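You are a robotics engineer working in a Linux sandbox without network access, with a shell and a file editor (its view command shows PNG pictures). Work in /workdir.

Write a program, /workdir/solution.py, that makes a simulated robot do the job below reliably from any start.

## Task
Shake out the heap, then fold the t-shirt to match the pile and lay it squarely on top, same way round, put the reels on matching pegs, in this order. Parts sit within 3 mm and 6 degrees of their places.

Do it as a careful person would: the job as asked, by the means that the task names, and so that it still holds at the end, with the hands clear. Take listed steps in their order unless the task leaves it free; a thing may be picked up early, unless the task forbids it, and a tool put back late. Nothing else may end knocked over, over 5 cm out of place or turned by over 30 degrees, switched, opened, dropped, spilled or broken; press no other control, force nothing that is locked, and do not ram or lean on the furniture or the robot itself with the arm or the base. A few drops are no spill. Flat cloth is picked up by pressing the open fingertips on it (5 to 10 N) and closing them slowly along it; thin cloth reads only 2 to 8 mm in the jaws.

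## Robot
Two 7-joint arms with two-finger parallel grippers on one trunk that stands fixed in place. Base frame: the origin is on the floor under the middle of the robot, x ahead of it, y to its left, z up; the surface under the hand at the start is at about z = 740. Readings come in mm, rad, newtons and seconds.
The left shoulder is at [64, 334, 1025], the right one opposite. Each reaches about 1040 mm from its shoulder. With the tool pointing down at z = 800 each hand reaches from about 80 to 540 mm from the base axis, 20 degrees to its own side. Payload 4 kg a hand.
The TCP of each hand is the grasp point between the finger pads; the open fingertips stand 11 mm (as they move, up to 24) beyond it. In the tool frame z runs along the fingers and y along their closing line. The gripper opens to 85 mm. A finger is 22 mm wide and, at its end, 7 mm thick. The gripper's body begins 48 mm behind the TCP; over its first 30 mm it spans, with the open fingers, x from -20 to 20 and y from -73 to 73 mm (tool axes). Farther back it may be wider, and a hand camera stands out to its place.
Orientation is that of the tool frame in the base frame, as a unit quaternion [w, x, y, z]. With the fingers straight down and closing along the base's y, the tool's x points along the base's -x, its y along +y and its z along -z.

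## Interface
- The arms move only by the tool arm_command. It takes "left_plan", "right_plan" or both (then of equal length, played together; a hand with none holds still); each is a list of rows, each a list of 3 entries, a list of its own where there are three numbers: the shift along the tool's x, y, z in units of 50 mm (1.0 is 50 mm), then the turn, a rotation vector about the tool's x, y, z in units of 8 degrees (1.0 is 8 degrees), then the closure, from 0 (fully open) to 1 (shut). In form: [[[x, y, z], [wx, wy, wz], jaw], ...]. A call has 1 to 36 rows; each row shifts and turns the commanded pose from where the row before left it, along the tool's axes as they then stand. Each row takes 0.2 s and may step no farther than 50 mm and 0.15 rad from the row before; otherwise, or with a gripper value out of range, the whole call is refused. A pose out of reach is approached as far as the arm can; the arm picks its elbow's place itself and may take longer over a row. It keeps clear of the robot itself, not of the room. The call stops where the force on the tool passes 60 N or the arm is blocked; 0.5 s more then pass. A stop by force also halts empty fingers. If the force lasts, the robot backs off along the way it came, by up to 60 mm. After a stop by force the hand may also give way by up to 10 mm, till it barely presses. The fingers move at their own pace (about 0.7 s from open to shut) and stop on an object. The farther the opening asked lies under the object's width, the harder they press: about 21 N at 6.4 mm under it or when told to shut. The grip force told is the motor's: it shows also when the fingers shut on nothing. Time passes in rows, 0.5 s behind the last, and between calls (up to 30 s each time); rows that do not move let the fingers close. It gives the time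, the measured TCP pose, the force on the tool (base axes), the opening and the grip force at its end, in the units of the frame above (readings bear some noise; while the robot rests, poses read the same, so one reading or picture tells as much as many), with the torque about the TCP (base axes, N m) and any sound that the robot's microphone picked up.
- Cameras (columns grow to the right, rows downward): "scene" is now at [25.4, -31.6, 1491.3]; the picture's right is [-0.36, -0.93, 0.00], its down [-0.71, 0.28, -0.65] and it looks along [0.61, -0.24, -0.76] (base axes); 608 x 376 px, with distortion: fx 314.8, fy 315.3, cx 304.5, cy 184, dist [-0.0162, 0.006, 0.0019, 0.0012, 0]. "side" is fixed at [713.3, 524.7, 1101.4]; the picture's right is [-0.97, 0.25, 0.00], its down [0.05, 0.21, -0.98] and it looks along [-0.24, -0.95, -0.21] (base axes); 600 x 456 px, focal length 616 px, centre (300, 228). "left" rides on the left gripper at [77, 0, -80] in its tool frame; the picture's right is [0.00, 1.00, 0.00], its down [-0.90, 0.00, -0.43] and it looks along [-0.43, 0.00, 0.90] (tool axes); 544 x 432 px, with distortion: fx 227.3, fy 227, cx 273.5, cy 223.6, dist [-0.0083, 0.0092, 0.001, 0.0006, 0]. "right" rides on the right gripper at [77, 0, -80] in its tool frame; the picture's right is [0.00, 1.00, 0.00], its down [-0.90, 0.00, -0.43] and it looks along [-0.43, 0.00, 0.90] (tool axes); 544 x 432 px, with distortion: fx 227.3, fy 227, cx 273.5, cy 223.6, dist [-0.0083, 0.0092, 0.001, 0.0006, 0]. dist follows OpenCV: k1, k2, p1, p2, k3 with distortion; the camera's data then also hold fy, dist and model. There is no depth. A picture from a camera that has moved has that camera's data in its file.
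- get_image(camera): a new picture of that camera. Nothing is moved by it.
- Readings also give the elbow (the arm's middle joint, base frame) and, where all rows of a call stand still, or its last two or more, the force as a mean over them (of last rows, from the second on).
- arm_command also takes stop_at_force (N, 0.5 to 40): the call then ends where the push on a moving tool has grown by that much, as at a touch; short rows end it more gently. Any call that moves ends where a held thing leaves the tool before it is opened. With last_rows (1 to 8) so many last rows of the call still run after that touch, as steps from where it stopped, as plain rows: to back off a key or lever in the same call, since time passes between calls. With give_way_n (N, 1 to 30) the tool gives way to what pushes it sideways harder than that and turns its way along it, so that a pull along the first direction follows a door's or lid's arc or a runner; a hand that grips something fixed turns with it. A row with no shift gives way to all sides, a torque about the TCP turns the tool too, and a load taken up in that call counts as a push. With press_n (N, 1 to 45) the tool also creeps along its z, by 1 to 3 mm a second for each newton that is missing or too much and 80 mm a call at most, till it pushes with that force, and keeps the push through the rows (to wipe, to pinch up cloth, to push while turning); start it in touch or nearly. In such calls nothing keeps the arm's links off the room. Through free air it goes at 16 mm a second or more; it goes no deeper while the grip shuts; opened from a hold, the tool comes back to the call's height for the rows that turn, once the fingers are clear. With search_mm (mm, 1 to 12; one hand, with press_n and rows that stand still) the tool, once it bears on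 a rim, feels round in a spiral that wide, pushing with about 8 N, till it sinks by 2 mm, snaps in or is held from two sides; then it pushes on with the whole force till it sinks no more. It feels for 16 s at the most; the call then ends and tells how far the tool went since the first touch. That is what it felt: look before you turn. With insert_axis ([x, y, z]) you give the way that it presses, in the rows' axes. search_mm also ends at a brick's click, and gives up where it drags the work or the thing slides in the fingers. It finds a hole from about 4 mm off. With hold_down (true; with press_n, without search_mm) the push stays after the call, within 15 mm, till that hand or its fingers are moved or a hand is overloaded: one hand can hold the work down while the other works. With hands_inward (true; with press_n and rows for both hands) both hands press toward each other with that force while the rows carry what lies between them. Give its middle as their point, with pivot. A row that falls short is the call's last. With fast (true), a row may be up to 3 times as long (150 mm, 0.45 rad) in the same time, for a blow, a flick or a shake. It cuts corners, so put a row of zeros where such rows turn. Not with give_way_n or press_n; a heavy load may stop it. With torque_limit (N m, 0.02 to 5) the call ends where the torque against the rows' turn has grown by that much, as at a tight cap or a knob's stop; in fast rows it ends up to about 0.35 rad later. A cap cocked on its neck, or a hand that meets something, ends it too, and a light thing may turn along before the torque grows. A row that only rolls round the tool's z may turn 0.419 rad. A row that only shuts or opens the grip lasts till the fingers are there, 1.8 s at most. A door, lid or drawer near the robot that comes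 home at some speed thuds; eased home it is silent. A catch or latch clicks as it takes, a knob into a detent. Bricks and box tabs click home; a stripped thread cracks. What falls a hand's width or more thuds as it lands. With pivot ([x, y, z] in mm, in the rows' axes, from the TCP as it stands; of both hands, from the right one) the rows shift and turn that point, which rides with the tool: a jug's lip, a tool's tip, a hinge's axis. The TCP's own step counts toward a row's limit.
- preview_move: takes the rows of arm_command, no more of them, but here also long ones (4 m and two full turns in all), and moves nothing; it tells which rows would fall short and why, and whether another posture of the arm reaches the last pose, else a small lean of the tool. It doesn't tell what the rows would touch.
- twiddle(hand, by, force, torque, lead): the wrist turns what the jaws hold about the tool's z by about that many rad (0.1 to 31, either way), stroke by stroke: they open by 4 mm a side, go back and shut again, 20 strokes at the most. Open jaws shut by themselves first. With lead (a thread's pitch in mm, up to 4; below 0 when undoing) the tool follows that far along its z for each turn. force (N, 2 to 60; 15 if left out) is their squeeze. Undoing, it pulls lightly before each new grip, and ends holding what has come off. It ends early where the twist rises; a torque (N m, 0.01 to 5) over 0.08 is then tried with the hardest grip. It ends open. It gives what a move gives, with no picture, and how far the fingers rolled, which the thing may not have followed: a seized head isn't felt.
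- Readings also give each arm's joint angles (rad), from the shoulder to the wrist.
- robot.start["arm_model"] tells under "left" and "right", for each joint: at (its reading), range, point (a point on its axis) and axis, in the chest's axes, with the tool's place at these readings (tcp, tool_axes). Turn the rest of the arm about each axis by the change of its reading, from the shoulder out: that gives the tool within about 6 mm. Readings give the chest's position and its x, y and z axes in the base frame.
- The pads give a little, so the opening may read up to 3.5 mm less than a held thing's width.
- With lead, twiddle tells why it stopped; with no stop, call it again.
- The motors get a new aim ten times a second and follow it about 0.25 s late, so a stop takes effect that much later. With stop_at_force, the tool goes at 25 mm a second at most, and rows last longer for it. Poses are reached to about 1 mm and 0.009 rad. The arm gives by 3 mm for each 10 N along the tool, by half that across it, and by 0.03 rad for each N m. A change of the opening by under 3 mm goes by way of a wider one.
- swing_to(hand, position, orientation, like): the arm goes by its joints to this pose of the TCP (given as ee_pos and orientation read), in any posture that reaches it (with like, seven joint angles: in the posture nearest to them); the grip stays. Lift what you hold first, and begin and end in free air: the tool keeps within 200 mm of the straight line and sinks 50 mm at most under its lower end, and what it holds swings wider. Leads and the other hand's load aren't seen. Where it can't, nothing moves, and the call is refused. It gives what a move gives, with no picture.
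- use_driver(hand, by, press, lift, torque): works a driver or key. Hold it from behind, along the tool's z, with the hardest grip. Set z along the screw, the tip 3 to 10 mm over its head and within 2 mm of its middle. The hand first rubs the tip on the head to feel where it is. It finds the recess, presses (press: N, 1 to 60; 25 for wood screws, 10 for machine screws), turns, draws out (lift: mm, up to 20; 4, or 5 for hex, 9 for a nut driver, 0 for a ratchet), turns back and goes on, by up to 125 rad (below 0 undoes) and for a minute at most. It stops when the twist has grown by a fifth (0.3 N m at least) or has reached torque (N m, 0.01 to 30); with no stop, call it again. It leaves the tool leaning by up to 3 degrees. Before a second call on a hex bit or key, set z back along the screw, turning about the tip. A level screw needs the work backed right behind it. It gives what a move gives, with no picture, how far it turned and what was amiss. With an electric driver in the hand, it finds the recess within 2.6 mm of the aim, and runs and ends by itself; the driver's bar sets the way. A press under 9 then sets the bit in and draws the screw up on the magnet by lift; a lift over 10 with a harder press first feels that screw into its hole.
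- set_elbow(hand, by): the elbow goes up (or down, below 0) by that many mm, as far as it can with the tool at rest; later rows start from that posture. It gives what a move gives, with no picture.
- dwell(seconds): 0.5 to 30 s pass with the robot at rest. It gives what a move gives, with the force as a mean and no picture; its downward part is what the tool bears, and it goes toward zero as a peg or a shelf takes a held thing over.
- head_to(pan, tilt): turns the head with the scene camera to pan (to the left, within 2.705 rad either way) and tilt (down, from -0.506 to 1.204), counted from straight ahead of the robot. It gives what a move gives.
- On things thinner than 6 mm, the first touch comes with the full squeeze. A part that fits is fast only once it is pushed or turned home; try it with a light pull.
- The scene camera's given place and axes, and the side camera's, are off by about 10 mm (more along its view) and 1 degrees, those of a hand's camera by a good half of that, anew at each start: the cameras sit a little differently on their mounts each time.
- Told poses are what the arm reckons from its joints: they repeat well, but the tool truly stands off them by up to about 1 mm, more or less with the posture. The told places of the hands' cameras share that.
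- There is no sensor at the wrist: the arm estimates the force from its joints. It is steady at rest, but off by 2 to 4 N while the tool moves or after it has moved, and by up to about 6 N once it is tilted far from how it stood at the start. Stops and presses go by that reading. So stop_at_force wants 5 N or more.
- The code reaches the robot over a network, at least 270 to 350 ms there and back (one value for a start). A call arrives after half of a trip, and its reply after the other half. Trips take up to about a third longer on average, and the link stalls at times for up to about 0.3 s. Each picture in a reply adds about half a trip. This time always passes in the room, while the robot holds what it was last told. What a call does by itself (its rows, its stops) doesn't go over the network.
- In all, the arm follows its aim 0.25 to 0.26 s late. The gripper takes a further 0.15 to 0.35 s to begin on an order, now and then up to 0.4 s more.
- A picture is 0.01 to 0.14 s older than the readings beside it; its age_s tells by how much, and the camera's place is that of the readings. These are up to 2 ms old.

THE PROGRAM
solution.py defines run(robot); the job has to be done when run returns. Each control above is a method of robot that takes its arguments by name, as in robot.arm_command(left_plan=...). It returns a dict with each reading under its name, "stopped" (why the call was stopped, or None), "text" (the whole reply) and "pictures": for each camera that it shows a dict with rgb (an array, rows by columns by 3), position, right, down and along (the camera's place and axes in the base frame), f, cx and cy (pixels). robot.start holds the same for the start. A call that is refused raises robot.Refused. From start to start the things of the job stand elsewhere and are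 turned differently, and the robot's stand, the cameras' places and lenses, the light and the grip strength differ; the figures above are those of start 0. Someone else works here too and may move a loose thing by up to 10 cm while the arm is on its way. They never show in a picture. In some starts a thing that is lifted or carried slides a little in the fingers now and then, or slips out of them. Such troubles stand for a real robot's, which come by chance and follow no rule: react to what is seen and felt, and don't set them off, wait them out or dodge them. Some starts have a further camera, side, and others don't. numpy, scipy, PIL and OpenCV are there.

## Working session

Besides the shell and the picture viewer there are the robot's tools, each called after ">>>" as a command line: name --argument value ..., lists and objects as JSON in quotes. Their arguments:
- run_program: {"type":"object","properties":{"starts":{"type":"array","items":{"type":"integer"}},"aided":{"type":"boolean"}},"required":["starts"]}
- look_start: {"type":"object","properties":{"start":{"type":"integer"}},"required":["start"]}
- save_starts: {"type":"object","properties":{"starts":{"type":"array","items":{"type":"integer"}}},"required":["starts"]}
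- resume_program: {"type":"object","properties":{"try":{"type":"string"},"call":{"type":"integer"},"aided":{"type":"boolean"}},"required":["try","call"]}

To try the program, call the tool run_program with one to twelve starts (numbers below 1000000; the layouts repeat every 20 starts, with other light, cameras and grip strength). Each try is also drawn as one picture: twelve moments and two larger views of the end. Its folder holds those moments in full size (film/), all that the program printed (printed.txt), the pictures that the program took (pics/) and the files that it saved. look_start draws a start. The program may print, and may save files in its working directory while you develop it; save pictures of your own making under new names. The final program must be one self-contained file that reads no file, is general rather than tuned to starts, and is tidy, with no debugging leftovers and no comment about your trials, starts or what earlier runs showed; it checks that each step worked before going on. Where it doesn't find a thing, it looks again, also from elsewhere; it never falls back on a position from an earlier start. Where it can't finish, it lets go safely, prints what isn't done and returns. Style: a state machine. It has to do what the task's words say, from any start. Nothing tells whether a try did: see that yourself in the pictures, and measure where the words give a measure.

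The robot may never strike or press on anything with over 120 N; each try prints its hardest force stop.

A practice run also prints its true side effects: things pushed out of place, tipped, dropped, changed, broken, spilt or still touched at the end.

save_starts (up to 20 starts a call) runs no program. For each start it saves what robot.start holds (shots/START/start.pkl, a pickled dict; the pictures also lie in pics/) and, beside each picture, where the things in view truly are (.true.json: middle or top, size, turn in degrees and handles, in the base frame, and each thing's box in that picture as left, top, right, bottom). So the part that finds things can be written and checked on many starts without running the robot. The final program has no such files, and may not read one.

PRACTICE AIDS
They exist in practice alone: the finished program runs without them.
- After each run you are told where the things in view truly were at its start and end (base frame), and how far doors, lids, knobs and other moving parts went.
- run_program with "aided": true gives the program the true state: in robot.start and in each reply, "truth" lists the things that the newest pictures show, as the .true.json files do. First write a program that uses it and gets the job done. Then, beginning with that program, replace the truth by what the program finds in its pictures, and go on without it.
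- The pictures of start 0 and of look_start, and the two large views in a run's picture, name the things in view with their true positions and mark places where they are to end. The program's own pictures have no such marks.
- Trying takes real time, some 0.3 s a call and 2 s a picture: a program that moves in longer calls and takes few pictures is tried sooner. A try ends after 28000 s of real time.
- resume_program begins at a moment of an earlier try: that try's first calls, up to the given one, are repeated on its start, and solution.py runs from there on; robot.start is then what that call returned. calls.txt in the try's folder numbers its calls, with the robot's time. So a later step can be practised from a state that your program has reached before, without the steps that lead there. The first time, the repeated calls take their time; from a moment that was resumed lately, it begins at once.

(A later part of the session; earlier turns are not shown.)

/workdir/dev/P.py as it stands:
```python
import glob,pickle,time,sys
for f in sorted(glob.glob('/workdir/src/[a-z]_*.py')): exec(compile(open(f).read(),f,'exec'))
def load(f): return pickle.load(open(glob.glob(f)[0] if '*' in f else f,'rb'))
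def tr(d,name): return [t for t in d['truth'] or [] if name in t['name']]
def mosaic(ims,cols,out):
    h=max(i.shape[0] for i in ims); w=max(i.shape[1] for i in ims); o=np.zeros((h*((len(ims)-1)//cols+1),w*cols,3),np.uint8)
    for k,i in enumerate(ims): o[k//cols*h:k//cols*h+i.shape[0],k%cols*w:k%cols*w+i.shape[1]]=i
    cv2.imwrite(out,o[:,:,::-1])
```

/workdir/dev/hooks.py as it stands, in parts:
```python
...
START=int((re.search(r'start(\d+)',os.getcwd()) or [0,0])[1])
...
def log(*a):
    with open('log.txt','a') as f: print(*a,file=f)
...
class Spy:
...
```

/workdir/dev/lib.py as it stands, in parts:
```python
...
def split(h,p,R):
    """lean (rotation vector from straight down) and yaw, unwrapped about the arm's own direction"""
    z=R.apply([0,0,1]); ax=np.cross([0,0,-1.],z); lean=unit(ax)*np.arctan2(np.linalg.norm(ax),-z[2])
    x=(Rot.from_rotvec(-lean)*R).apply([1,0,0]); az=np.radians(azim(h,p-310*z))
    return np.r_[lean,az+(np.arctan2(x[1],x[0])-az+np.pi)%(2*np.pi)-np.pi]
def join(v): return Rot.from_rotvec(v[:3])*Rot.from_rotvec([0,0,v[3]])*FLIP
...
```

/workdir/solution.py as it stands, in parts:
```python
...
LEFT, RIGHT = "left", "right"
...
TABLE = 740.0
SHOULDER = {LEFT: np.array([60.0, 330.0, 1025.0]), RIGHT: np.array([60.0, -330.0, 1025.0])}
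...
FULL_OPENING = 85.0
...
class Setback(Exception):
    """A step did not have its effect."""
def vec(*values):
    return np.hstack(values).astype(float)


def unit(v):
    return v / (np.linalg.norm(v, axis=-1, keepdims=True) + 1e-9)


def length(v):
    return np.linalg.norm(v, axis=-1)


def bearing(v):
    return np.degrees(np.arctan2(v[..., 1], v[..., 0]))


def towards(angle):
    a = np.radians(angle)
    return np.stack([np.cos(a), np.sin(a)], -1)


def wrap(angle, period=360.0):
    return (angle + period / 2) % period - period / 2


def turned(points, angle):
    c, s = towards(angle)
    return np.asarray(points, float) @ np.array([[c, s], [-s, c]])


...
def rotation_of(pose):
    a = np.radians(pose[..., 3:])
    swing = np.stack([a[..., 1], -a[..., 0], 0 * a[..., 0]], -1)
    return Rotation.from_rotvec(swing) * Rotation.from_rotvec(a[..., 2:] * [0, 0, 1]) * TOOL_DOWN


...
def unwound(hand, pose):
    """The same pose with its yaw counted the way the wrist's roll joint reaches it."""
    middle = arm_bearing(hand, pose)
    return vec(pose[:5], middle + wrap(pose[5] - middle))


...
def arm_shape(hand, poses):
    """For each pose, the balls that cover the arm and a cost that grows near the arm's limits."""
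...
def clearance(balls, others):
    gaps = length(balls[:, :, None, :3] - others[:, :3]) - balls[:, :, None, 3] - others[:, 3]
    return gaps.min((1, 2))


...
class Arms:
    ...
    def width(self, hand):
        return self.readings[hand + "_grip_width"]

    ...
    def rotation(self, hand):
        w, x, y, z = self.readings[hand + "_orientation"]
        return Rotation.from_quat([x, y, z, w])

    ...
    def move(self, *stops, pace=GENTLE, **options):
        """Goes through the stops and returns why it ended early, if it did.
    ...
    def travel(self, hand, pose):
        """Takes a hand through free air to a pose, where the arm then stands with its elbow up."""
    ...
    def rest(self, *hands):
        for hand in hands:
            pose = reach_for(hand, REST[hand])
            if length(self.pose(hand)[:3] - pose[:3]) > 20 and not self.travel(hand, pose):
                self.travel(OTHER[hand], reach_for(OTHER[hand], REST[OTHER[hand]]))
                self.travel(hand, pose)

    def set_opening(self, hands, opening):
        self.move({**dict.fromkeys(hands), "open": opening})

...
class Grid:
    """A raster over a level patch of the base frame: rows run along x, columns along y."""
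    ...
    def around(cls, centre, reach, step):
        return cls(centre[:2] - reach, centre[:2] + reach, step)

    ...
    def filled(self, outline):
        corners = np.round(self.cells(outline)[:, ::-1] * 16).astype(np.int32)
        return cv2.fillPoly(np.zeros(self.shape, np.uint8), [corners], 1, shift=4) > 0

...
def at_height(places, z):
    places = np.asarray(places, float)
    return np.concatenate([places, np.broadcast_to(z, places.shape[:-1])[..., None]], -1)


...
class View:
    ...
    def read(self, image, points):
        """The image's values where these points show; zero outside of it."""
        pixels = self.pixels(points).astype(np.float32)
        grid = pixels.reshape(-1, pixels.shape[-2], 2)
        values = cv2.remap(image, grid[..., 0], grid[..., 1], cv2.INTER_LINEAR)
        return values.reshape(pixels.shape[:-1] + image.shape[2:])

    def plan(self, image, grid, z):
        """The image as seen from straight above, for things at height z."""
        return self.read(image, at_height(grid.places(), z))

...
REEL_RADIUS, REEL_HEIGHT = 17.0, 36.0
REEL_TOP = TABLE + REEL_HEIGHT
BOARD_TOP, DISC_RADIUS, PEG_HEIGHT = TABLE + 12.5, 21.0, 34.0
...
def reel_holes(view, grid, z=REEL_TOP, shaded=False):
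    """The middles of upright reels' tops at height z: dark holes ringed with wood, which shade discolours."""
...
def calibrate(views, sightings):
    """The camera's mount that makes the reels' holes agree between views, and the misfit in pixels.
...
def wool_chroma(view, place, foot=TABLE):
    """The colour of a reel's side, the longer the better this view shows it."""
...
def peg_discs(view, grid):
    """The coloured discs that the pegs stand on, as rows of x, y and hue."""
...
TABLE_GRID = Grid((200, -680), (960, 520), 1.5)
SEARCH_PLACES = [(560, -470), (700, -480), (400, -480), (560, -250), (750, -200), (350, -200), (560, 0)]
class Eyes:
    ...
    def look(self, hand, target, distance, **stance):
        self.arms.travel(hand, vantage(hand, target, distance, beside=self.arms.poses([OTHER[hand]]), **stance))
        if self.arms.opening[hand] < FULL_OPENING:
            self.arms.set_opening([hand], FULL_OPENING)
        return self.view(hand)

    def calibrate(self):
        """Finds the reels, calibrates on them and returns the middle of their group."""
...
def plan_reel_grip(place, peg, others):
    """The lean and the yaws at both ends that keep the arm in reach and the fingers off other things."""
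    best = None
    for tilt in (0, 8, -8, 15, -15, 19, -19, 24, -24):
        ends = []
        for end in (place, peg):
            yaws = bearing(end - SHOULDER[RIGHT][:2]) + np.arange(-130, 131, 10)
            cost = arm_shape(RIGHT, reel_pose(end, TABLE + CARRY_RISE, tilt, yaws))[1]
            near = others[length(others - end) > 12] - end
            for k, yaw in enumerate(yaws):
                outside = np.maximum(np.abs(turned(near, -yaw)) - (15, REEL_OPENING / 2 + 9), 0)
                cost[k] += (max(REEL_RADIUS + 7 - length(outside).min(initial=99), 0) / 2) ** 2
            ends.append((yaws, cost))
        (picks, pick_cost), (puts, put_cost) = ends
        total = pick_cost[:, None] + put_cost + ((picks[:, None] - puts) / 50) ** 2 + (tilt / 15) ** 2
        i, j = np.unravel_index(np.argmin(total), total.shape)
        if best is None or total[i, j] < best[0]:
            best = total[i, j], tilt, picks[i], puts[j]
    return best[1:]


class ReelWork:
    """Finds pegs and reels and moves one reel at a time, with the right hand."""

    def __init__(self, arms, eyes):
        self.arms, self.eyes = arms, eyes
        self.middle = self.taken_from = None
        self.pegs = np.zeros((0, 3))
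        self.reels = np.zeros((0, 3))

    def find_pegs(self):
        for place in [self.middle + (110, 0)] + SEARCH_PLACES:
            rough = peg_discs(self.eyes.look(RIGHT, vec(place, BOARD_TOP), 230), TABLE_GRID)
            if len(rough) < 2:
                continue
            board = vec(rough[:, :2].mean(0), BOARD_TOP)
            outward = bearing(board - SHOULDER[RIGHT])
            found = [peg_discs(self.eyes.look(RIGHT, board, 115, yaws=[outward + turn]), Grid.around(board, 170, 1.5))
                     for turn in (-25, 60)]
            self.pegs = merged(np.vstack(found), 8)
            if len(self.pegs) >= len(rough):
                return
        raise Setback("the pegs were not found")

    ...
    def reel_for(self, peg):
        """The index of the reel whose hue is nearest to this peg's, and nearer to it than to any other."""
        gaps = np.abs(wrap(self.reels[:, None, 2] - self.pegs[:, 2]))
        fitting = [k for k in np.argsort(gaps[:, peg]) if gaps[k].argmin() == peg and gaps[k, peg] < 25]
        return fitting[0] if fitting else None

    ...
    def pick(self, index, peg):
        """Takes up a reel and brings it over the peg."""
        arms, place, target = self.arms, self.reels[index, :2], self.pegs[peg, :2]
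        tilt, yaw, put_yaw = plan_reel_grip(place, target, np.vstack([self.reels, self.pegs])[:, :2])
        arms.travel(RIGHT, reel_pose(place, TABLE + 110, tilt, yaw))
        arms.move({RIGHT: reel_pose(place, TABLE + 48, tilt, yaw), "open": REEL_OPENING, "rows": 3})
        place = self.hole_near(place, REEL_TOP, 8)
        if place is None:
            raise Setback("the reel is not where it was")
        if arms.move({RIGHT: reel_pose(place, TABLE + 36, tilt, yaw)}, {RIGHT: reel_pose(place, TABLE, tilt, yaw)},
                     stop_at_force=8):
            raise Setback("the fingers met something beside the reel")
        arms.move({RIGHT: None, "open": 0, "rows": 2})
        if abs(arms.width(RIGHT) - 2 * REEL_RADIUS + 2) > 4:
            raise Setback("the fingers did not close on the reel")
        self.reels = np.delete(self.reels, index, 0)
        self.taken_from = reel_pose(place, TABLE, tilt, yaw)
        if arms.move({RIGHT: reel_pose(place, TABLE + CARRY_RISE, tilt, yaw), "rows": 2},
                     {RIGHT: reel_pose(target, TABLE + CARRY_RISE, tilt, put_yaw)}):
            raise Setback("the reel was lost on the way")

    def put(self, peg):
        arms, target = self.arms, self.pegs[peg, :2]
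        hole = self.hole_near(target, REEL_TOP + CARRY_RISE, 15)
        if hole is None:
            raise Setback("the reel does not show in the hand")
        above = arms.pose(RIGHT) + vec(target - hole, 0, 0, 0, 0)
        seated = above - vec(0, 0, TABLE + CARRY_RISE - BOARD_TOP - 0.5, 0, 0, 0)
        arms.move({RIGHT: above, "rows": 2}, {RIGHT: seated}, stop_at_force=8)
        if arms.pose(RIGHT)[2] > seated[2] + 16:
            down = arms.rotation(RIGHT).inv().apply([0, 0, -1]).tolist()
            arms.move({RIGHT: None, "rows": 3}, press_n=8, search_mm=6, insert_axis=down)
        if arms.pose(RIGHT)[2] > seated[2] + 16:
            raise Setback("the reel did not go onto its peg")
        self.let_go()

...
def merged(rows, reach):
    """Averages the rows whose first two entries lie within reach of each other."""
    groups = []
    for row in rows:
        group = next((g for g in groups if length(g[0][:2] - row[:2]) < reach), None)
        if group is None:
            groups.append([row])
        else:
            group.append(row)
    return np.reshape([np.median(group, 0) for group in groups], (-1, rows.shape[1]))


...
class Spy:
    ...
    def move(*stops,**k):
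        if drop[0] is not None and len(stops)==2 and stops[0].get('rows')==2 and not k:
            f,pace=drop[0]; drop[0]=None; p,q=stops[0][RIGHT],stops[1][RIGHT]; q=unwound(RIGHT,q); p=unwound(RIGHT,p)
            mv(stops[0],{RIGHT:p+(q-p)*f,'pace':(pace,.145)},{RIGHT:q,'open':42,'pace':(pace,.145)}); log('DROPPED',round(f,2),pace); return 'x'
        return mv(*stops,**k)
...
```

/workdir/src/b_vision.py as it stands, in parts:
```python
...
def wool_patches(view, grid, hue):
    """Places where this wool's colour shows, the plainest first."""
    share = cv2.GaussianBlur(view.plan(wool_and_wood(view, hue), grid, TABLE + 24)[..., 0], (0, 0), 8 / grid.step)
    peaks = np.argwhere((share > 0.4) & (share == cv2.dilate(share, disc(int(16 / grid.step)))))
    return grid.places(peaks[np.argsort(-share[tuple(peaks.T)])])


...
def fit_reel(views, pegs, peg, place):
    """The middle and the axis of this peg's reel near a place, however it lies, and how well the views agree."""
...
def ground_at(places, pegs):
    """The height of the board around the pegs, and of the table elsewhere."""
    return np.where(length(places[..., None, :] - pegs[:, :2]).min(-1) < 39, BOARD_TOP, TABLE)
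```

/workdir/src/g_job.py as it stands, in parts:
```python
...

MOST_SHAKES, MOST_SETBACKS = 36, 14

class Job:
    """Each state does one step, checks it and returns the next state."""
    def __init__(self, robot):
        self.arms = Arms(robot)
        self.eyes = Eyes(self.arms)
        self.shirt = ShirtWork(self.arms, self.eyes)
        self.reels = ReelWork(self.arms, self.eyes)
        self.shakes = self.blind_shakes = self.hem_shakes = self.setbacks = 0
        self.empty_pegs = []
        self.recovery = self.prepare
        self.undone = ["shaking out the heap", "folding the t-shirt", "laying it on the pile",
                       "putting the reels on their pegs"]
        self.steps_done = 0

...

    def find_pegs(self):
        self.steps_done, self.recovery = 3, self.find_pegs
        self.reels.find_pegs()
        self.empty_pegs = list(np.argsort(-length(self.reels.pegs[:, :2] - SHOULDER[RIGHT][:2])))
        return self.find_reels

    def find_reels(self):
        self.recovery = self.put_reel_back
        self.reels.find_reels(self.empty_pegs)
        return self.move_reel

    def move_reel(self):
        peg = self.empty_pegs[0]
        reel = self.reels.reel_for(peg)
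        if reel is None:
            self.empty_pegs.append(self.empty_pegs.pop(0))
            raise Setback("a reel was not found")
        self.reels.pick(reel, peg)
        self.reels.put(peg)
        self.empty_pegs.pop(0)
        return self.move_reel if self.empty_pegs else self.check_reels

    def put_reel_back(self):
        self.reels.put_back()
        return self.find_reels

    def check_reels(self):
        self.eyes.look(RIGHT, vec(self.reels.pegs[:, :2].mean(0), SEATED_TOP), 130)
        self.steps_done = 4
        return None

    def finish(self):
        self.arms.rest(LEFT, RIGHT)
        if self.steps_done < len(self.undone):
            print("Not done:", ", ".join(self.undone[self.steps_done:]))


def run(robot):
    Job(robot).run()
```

```bash
cd /workdir; cat > src/f_reels.py <<'E'


# ---------------------------------------------------------------------------------------------
# Putting reels on pegs
# ---------------------------------------------------------------------------------------------

REEL_OPENING, GRIP_HEIGHT, GRIP_DEPTH, STRAY_DEPTH = 48.0, 21.0, 12.0, 9.0
SEATED_TOP = BOARD_TOP + REEL_HEIGHT
CARRY_RISE = BOARD_TOP + REEL_HEIGHT + 10 - TABLE
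WITH_REEL = (24.0, 0.12)
FREE_SPOTS = np.array([(x, y) for x in (670, 570) for y in (-230, -140, -50)], float)
FAR_PLACES = [(850, -500), (850, -250), (750, 50), (280, -560), (330, 0), (560, 200)]


def leaning_pose(point, depth, tilt, yaws):
    """Poses with this point between the fingers, so far from their tips, leaning along the yaw."""
    yaws = np.asarray(yaws, float)[..., None]
    poses = np.concatenate([point + 0 * yaws, tilt * towards(yaws[..., 0]), yaws], -1)
    poses[..., :3] += depth * rotation_of(poses).apply([0, 0, 1])
    return poses


def reel_pose(place, foot, tilt, yaws):
    """Poses that hold an upright reel standing at this place and height."""
    return leaning_pose(vec(place, foot + GRIP_HEIGHT), GRIP_DEPTH, tilt, yaws)


def reel_cost(poses, openings, obstacles):
    """Grows as the right arm nears its limits and as its hand nears the obstacles, which are balls."""
    balls, cost = arm_shape(RIGHT, poses)
    local = np.array([(x, side, z) for x in (-7, 0, 7) for side in (1, -1) for z in (-4, -14, -24, -34)], float)
    local = local * (1, 0, 1) + local * (0, 1, 0) * (np.reshape(openings, (-1, 1, 1)) / 2 + 4)
    fingers = at_height(poses[:, None, :3] + local @ rotation_of(poses).inv().as_matrix(), 4.0)
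    gap = np.minimum(clearance(fingers, obstacles), clearance(balls[:, 2:], obstacles) + 12)
    return cost + (np.maximum(6 - gap, 0) / 1.6) ** 2


def plan_reel_grip(place, peg, obstacles):
    """The lean and the yaws at both ends that keep the arm in reach and the fingers off other things."""
    best = None
    for tilt in (0, 8, -8, 15, -15, 19, -19, 24, -24):
        ends = []
        for end, foot in ((place, TABLE), (peg, BOARD_TOP)):
            yaws = bearing(end - SHOULDER[RIGHT][:2]) + np.arange(-130, 131, 10)
            others = obstacles[length(obstacles[:, :2] - end) > 12]
            ends.append((yaws, reel_cost(reel_pose(end, foot, tilt, yaws), REEL_OPENING, others)
                         + arm_shape(RIGHT, reel_pose(end, TABLE + CARRY_RISE, tilt, yaws))[1]))
        (picks, pick_cost), (puts, put_cost) = ends
        total = pick_cost[:, None] + put_cost + ((picks[:, None] - puts) / 50) ** 2 + (tilt / 15) ** 2
        i, j = np.unravel_index(np.argmin(total), total.shape)
        if best is None or total[i, j] < best[0]:
            best = total[i, j], tilt, picks[i], puts[j]
    return best[1:]


def plan_stray_grip(centre, axis, obstacles):
    """The pose and the opening to take a reel however it lies, and the lean to set it down with.

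    Held across its axis, the reel is stood upright by that lean; held otherwise, it is only moved."""
    yaws = bearing(centre - SHOULDER[RIGHT]) + np.arange(-135, 136, 3)
    skew = np.degrees(np.arcsin(np.abs(towards(yaws + 90) @ axis[:2])))
    askew = np.minimum(skew, 90 - skew)
    openings = towards(skew) @ (2 * REEL_RADIUS, REEL_HEIGHT) + 10 + askew / 4
    turn = wrap(60 - np.degrees(np.arctan2(axis[2], towards(yaws) @ axis[:2])), 180) + 30
    plans = []
    for tilt in (-30, -22, -12, 0, 12, 24, 36, 46, 56):
        poses = leaning_pose(centre, STRAY_DEPTH, tilt, yaws)
        standing = np.clip(tilt + turn, -24, 56)
        short = np.abs(tilt + turn - standing)
        stands = (short < 24) & (skew < 16)
        cost = (reel_cost(poses, openings, obstacles) + np.minimum((askew / 5) ** 2, 10) + (tilt / 40) ** 2
                + np.where(stands, (short / 10) ** 2, 9))
        k = np.argmin(cost)
        plans.append((cost[k], poses[k], openings[k], standing[k] if stands[k] else tilt))
    return min(plans, key=lambda plan: plan[0])[1:]


def merged(rows, reach):
    """Averages the rows whose first two entries lie within reach of each other."""
    groups = []
    for row in rows:
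        group = next((g for g in groups if length(g[0][:2] - row[:2]) < reach), None)
        if group is None:
            groups.append([row])
        else:
            group.append(row)
    return np.reshape([np.median(group, 0) for group in groups], (-1, rows.shape[1]))


class ReelWork:
    """Finds pegs and reels and moves one reel at a time, with the right hand."""

    def __init__(self, arms, eyes):
        self.arms, self.eyes = arms, eyes
        self.middle = self.resting_pose = None
        self.pegs = np.zeros((0, 3))
        self.reels = np.zeros((0, 3))
        self.filled, self.spots_used = set(), set()

    # Looking

    def find_pegs(self):
        for place in [self.middle + (110, 0)] + SEARCH_PLACES:
            rough = peg_discs(self.eyes.look(RIGHT, vec(place, BOARD_TOP), 230), TABLE_GRID)
            if len(rough) < 2:
                continue
            board = vec(rough[:, :2].mean(0), BOARD_TOP)
            outward = bearing(board - SHOULDER[RIGHT])
            found = [peg_discs(self.eyes.look(RIGHT, board, 115, yaws=[outward + turn]), Grid.around(board, 170, 1.5))
                     for turn in (-25, 60)]
            self.pegs = merged(np.vstack(found), 8)
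            if len(self.pegs) >= len(rough):
                return
        raise Setback("the pegs were not found")

    def find_reels(self, wanted):
        """Looks for the reels that stand on the table, from more places while hues are missing."""
        holes, views = np.zeros((0, 2)), []
        groups = [self.middle] + [FREE_SPOTS[k] for k in self.spots_used]
        stances = [(place, lean) for place in groups for lean in ((0, -22), (24, 0))]
        for place, lean in stances + [(place, (10, -10)) for place in SEARCH_PLACES[1:3]]:
            views.append(self.eyes.look(RIGHT, vec(place, REEL_TOP), 190, lean=lean))
            holes = np.vstack([holes, reel_holes(views[-1], TABLE_GRID)])
            places = [p for p in merged(holes, 14) if ground_at(p, self.pegs) == TABLE]
            wool = [sum(wool_chroma(view, p) for view in views) for p in places]
            self.reels = np.reshape([vec(p, bearing(w)) for p, w in zip(places, wool)], (-1, 3))
            if len(views) >= len(stances) and all(self.reel_for(peg) is not None for peg in wanted):
                return

    def reel_for(self, peg):
        """The index of the reel whose hue is nearest to this peg's, and nearer to it than to any other."""
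        gaps = np.abs(wrap(self.reels[:, None, 2] - self.pegs[:, 2]))
        fitting = [k for k in np.argsort(gaps[:, peg]) if gaps[k].argmin() == peg and gaps[k, peg] < 15]
        return fitting[0] if fitting else None

    def close_views(self, place, distance=115):
        outward = bearing(place - SHOULDER[RIGHT][:2])
        return [self.eyes.look(RIGHT, vec(place, TABLE + 24), distance, yaws=[outward + 50 * side],
                               lean=turned((8, -18 * side), outward)) for side in (-1, 1)]

    def likely_places(self, peg):
        """Yields groups of places where this peg's reel may be, looking farther afield as it goes."""
        tried = [self.pegs[peg, :2]]
        if self.reel_for(peg) is not None:
            yield self.reels[[self.reel_for(peg)], :2]
        for count, place in enumerate([FREE_SPOTS[k] for k in self.spots_used] + SEARCH_PLACES + FAR_PLACES):
            view = self.eyes.look(RIGHT, vec(place, TABLE), 260, yaws=[bearing(place - SHOULDER[RIGHT][:2])])
            unknown = [hole for hole in reel_holes(view, TABLE_GRID)
                       if length(np.vstack([self.reels, self.pegs])[:, :2] - hole).min() > 20]
            for patch in list(wool_patches(view, TABLE_GRID, self.pegs[peg, 2])[:3]) + unknown:
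                if length(np.array(tried) - patch).min() > 30:
                    tried.append(patch)
                    yield patch[None]
            if count == len(self.spots_used):
                yield self.pegs[:, :2]

    def find_stray(self, peg):
        """The middle and the axis of this peg's reel, wherever and however it lies, or None."""
        for places in self.likely_places(peg):
            views = self.close_views(places.mean(0), 115 + np.ptp(places[:, 0]) / 5)
            centre, axis, score = max((fit_reel(views, self.pegs, peg, p) for p in places), key=lambda fit: fit[2])
            if score > 0.76:
                return centre, axis
        return None

    def is_seated(self, peg, centre, axis):
        offset = centre - vec(self.pegs[peg, :2], SEATED_TOP - REEL_HEIGHT / 2)
        return length(offset[:2]) < 5 and abs(offset[2]) < 6 and axis[2] > 0.95

    def check_pegs(self):
        """Looks at the board for the pegs that have their own reel seated on them."""
        views = self.close_views(self.pegs[:, :2].mean(0), 150)
        fits = {peg: fit_reel(views, self.pegs, peg, self.pegs[peg, :2]) for peg in self.filled}
        self.filled = {peg for peg, (centre, axis, score) in fits.items()
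                       if score > 0.55 and self.is_seated(peg, centre, axis)}

    def hole_near(self, place, z, reach):
        holes = reel_holes(self.eyes.view(RIGHT), Grid.around(place, 45, 1.0), z, shaded=True)
        holes = holes[length(holes - place) < reach]
        return holes[0] if len(holes) else None

    def obstacles(self):
        """Balls that cover the pegs and the reels, as far as they are known."""
        reels = [vec(reel[:2], TABLE) for reel in self.reels] + [vec(self.pegs[k, :2], BOARD_TOP) for k in self.filled]
        return np.array([vec(peg[:2], BOARD_TOP + z, 5) for peg in self.pegs for z in (6, 14, 22, 30)]
                        + [vec(foot + (0, 0, z), 18) for foot in reels for z in (8, 18, 28)])

    # Handling

    def holds_reel(self):
        return self.arms.opening[RIGHT] == 0 and self.arms.width(RIGHT) > 25

    def grip(self, *approach):
        if self.arms.move(*[{RIGHT: pose} for pose in approach], stop_at_force=8):
            raise Setback("the fingers met something beside the reel")
        self.arms.move({RIGHT: None, "open": 0, "rows": 2})
        self.resting_pose = approach[-1]
        if not self.holds_reel():
            raise Setback("the fingers did not close on the reel")

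    def carry(self, *poses):
        if self.arms.move(*[{RIGHT: pose} for pose in poses], pace=WITH_REEL) or not self.holds_reel():
            raise Setback("the reel was lost on the way")

    def pick(self, index, peg):
        """Takes up a standing reel and brings it over the peg."""
        arms, place, target = self.arms, self.reels[index, :2], self.pegs[peg, :2]
        tilt, yaw, put_yaw = plan_reel_grip(place, target, self.obstacles())
        arms.travel(RIGHT, reel_pose(place, TABLE + 110, tilt, yaw))
        arms.move({RIGHT: reel_pose(place, TABLE + 48, tilt, yaw), "open": REEL_OPENING, "rows": 3})
        place = self.hole_near(place, REEL_TOP, 8)
        if place is None:
            raise Setback("the reel is not where it was")
        self.grip(reel_pose(place, TABLE + 36, tilt, yaw), reel_pose(place, TABLE, tilt, yaw))
        self.reels = np.delete(self.reels, index, 0)
        self.carry(reel_pose(place, TABLE + CARRY_RISE, tilt, yaw),
                   reel_pose(target, TABLE + CARRY_RISE, tilt, put_yaw))

    def put(self, peg):
        arms, target = self.arms, self.pegs[peg, :2]
        hole = self.hole_near(target, REEL_TOP + CARRY_RISE, 15)
        if hole is None:
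            raise Setback("the reel does not show in the hand")
        above = arms.pose(RIGHT) + vec(target - hole, 0, 0, 0, 0)
        seated = above - vec(0, 0, TABLE + CARRY_RISE - BOARD_TOP - 0.5, 0, 0, 0)
        arms.move({RIGHT: above, "rows": 2}, {RIGHT: seated}, stop_at_force=8)
        if arms.pose(RIGHT)[2] > seated[2] + 16 and self.holds_reel():
            down = arms.rotation(RIGHT).inv().apply([0, 0, -1]).tolist()
            arms.move({RIGHT: None, "rows": 3}, press_n=8, search_mm=6, insert_axis=down)
        if arms.pose(RIGHT)[2] > seated[2] + 16:
            raise Setback("the reel did not go onto its peg")
        self.let_go()
        self.filled.add(peg)

    def stand_up(self, centre, axis):
        """Takes a stray reel to a free spot on the table and sets it down there, upright if it can."""
        arms = self.arms
        self.reels = self.reels[length(self.reels[:, :2] - centre[:2]) > 20]
        obstacles = self.obstacles()
        pose, opening, tilt = plan_stray_grip(centre, axis, obstacles[length(obstacles[:, :2] - centre[:2]) > 8])
        options = []
        for k, spot in enumerate(FREE_SPOTS):
            yaws = bearing(spot - SHOULDER[RIGHT][:2]) + np.arange(-130, 131, 10)
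            poses = leaning_pose(vec(spot, TABLE + REEL_HEIGHT / 2), STRAY_DEPTH, tilt, yaws)
            cost = reel_cost(poses, FULL_OPENING, obstacles) + ((yaws - pose[5]) / 90) ** 2 + k / 10
            options.append((cost.min() + 99 * (length(obstacles[:, :2] - spot).min() < 70), k, poses[cost.argmin()]))
        _, spot, goal = min(options, key=lambda option: option[0])

        back = vec(-rotation_of(pose).apply([0, 0, 1]), 0, 0, 0)
        up = vec(0, 0, 80, 0, 0, 0)
        if not arms.travel(RIGHT, pose + 50 * back + up):
            raise Setback("the hand cannot get to the reel")
        arms.move({RIGHT: pose + 50 * back, "open": opening, "rows": 3})
        self.grip(pose)
        self.spots_used.add(spot)
        self.carry(pose + up, goal + up)
        self.resting_pose = goal
        self.put_back()

    def put_back(self):
        """Sets a reel that is still in the hand down on the table, and frees the hand."""
        if self.holds_reel():
            here, down = self.arms.pose(RIGHT), self.resting_pose
            z = max(here[2], down[2] + CARRY_RISE + 10)
            self.arms.move(*[{RIGHT: vec(pose[:2], z, pose[3:])} for pose in (here, down)], pace=WITH_REEL)
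            self.arms.move({RIGHT: down}, stop_at_force=6)
        self.let_go()

    def let_go(self):
        pose = self.arms.pose(RIGHT)
        if self.arms.opening[RIGHT] == 0:
            self.arms.set_opening([RIGHT], max(self.arms.width(RIGHT), 2 * REEL_RADIUS) + 10)
        clear = pose - vec(24 * rotation_of(pose).apply([0, 0, 1]), 0, 0, 0)
        self.arms.move({RIGHT: clear, "rows": 2}, {RIGHT: clear + vec(0, 0, 50, 0, 0, 0)})
E
python3 - <<'E'
p='/workdir/src/g_job.py'; s=open(p).read()
a=s.index('    def find_pegs(self):')
s=s[:a]+'''    def find_pegs(self):
        self.steps_done, self.recovery = 3, self.find_pegs
        self.reels.find_pegs()
        self.reel_tries = np.zeros(len(self.reels.pegs), int)
        self.recovery = self.put_reel_back
        return self.find_reels

    def open_pegs(self):
        """The pegs that still wait for their reel, the farthest first."""
        order = np.argsort(-length(self.reels.pegs[:, :2] - SHOULDER[RIGHT][:2]))
        return [peg for peg in order if peg not in self.reels.filled and self.reel_tries[peg] < MOST_REEL_TRIES]

    def find_reels(self):
        self.reels.find_reels(self.open_pegs())
        return self.choose_reel

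    def choose_reel(self):
        """Stray reels come first, as they may be in the way; a reel that keeps failing counts as one."""
        pegs = self.open_pegs()
        if not pegs:
            return self.check_reels
        strays = [peg for peg in pegs if self.reels.reel_for(peg) is None or self.reel_tries[peg] % 4 == 3]
        self.peg = (strays or pegs)[0]
        self.reel_tries[self.peg] += 1
        return self.fetch_stray if strays else self.move_reel

    def move_reel(self):
        self.reels.pick(self.reels.reel_for(self.peg), self.peg)
        self.reels.put(self.peg)
        return self.choose_reel

    def fetch_stray(self):
        found = self.reels.find_stray(self.peg)
        if found is None:
            self.reel_tries[self.peg] += MOST_REEL_TRIES // 3
        elif self.reels.is_seated(self.peg, *found):
            self.reels.filled.add(self.peg)
        else:
            self.reels.stand_up(*found)
        return self.find_reels

    def put_reel_back(self):
        self.reels.put_back()
        return self.find_reels

    def check_reels(self):
        self.reels.check_pegs()
        if self.open_pegs():
            return self.find_reels
        self.steps_done += len(self.reels.filled) == len(self.reels.pegs)
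        return None

    def finish(self):
        self.arms.rest(LEFT, RIGHT)
        if self.steps_done < len(self.undone):
            print("Not done:", ", ".join(self.undone[self.steps_done:]))


def run(robot):
    Job(robot).run()
'''
s=s.replace("MOST_SHAKES, MOST_SETBACKS = 36, 14","MOST_SHAKES, MOST_SETBACKS, MOST_REEL_TRIES = 36, 24, 12").replace("        self.empty_pegs = []\n","        self.peg = self.reel_tries = None\n")
open(p,'w').write(s)
E
cat > dev/exp14.py <<'E'
def wrapm(cls,name):
    f=getattr(cls,name)
    def g(self,*a,**k):
        log('=='+name,*[np.round(x,1).tolist() for x in a]); SPY.tag=name
        try:
            r=f(self,*a,**k)
            if name in('find_stray','stand_up','check_pegs'): log('->',name,r and [x.round(2).tolist() for x in r],sorted(map(int,self.filled)),[(t['name'][:3],[int(c) for c in t['centre']],t['tilt']) for t in SPY.truth if 'reel' in t['name'] and (t['tilt']%180 or t['centre'][2]!=758) and length(self.pegs[:,:2]-t['centre'][:2]).min()>4])
            return r
        except Setback as x: log('SETBACK',x); raise
    setattr(cls,name,g)
for n in 'find_pegs find_reels pick put put_back find_stray stand_up check_pegs'.split(): wrapm(ReelWork,n)
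RNG=np.random.default_rng(START); DROPS=[0,set()]
_carry=ReelWork.carry
def carry(w,p,q):
    if SPY.tag=='pick' and J.peg not in DROPS[1] and RNG.random()<.55:
        DROPS[1].add(J.peg); f=RNG.uniform(0.05,.95)**.6; p,q=unwound(RIGHT,p),unwound(RIGHT,q)
        w.arms.move({RIGHT:p},{RIGHT:p+(q-p)*f},{RIGHT:q,'open':42},pace=WITH_REEL); log('DROPPED',round(f,2)); raise Setback('dropped')
    _carry(w,p,q)
ReelWork.carry=carry
def run(robot):
    global SPY,J
    SPY=Spy(robot); SPY.cloth=False; J=j=Job(SPY)
    def prep():
        j.arms.rest(LEFT); j.reels.middle=j.eyes.calibrate(); pickle.dump(j.eyes.mounts[RIGHT],open('mount.pkl','wb')); return j.find_pegs
    j.prepare=prep; j.run(); pickle.dump(j.reels.pegs,open('pegs.pkl','wb'))
    log('DONE',j.steps_done,j.setbacks,j.reel_tries)
E
cat src/[a-z]_*.py dev/hooks.py dev/exp14.py > solution.py; cd dev; cat > tmp.py <<'E'
from P import *
w=ReelWork(None,None); w.pegs=load('../runs/013_start0/pegs.pkl'); w.reels=np.array([(646,-410,0),(568,-418,0.)]); w.filled={5}
print(w.pegs.round())
for c,a in [((653,-457,757),(1,0,0)),((653,-500,757),(0,1,0)),((744,-450,769),(0,1,0)),((744,-450,769),(.7,.7,0)),((744,-424,769),(0,1,0)),((744,-432,770),(0,0,1)),((900,-310,757),(0,1,0)),((836,-550,757),(.3,-.95,0)),((306,-612,757),(.4,-.9,0)),((651,-672,757),(1,0,0)),((555,-406,780),(.7,0,.7)),((925,124,757),(1,0,0))]:
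    t0=time.time(); c=np.array(c,float); ob=w.obstacles(); ob=ob[length(ob[:,:2]-c[:2])>20]; p,o,t=plan_stray_grip(c,unit(np.array(a,float)),ob); print(c,a,p.round(),round(o),round(t),reel_cost(p[None],o,ob).round(1),round(time.time()-t0,2))
for k in range(6): print(plan_reel_grip(vec(568,-418),w.pegs[k,:2],w.obstacles()))
for t in (-24,0,30,56):
  print(t,[ (round(float(c.min()),1),int(c.argmin()*10-130)) for s in FREE_SPOTS for c in [reel_cost(leaning_pose(vec(s,758),9,t,bearing(s-SHOULDER[RIGHT][:2])+np.arange(-130,131,10)),85,w.obstacles())]])
E
python3 tmp.py
```

```text
[[ 718. -423.    0.]
 [ 718. -475.   22.]
 [ 770. -475.  124.]
 [ 770. -423.   47.]
 [ 822. -475.  -86.]
 [ 822. -423. -136.]]
[ 653. -457.  757.] (1, 0, 0) [ 653. -457.  748.   -0.   -0.  -90.] 46 0 [0.] 0.06
[ 653. -500.  757.] (0, 1, 0) [ 653. -504.  749.   -1.  -30.   89.] 45 56 [0.] 0.05
[ 744. -450.  769.] (0, 1, 0) [ 744. -453.  761.   -0.  -22.   89.] 45 56 [1.9] 0.05
[ 744. -450.  769.] (0.7, 0.7, 0) [ 747. -447.  761.   22.   21. -136.] 45 56 [9.3] 0.06
[ 744. -424.  769.] (0, 1, 0) [ 744. -424.  760.    0.    0.    1.] 47 0 [0.] 0.06
[ 744. -432.  770.] (0, 0, 1) [ 744. -432.  761.    0.   -0.  -23.] 44 0 [0.] 0.06
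[ 900. -310.  757.] (0, 1, 0) [ 904. -310.  749.   24.    1.    1.] 47 24 [0.1] 0.05
[ 836. -550.  757.] (0.3, -0.95, 0) [ 838. -554.  749.   13.  -27.  116.] 51 56 [0.] 0.05
[ 306. -612.  757.] (0.4, -0.9, 0) [ 304. -613.  748.  -11.   -5.   23.] 47 -12 [0.] 0.05
[ 651. -672.  757.] (1, 0, 0) [ 651. -676.  749.   -0.  -30.   90.] 46 -30 [0.] 0.05
[ 555. -406.  780.] (0.7, 0, 0.7) [ 555. -406.  771.    0.    0.    0.] 44 45 [0.] 0.05
[925. 124. 757.] (1, 0, 0) [932. 127. 752.  50.  26.  28.] 64 56 [5.6] 0.06
(0, np.float64(-119.82772401116311), np.float64(-118.05124284726051))
(0, np.float64(-139.82772401116313), np.float64(-142.45308498347498))
(-8, np.float64(-139.82772401116313), np.float64(-141.55971494699446))
(8, np.float64(-49.82772401116311), np.float64(-47.47017433938307))
(19, np.float64(-49.82772401116311), np.float64(-50.79620439857679))
(15, np.float64(-39.82772401116311), np.float64(-36.967341696958776))
-24 [(0.0, -130), (0.0, -130), (0.0, -130), (0.0, -130), (0.0, -130), (0.0, -130)]
0 [(0.0, -130), (0.0, -130), (0.0, -130), (0.0, -130), (0.0, -130), (0.0, -130)]
30 [(0.0, -110), (0.0, -100), (0.0, -90), (0.0, -120), (0.0, -120), (0.0, -120)]
56 [(0.0, -90), (0.0, -90), (0.0, -80), (0.0, -110), (0.0, -110), (0.0, -100)]
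```

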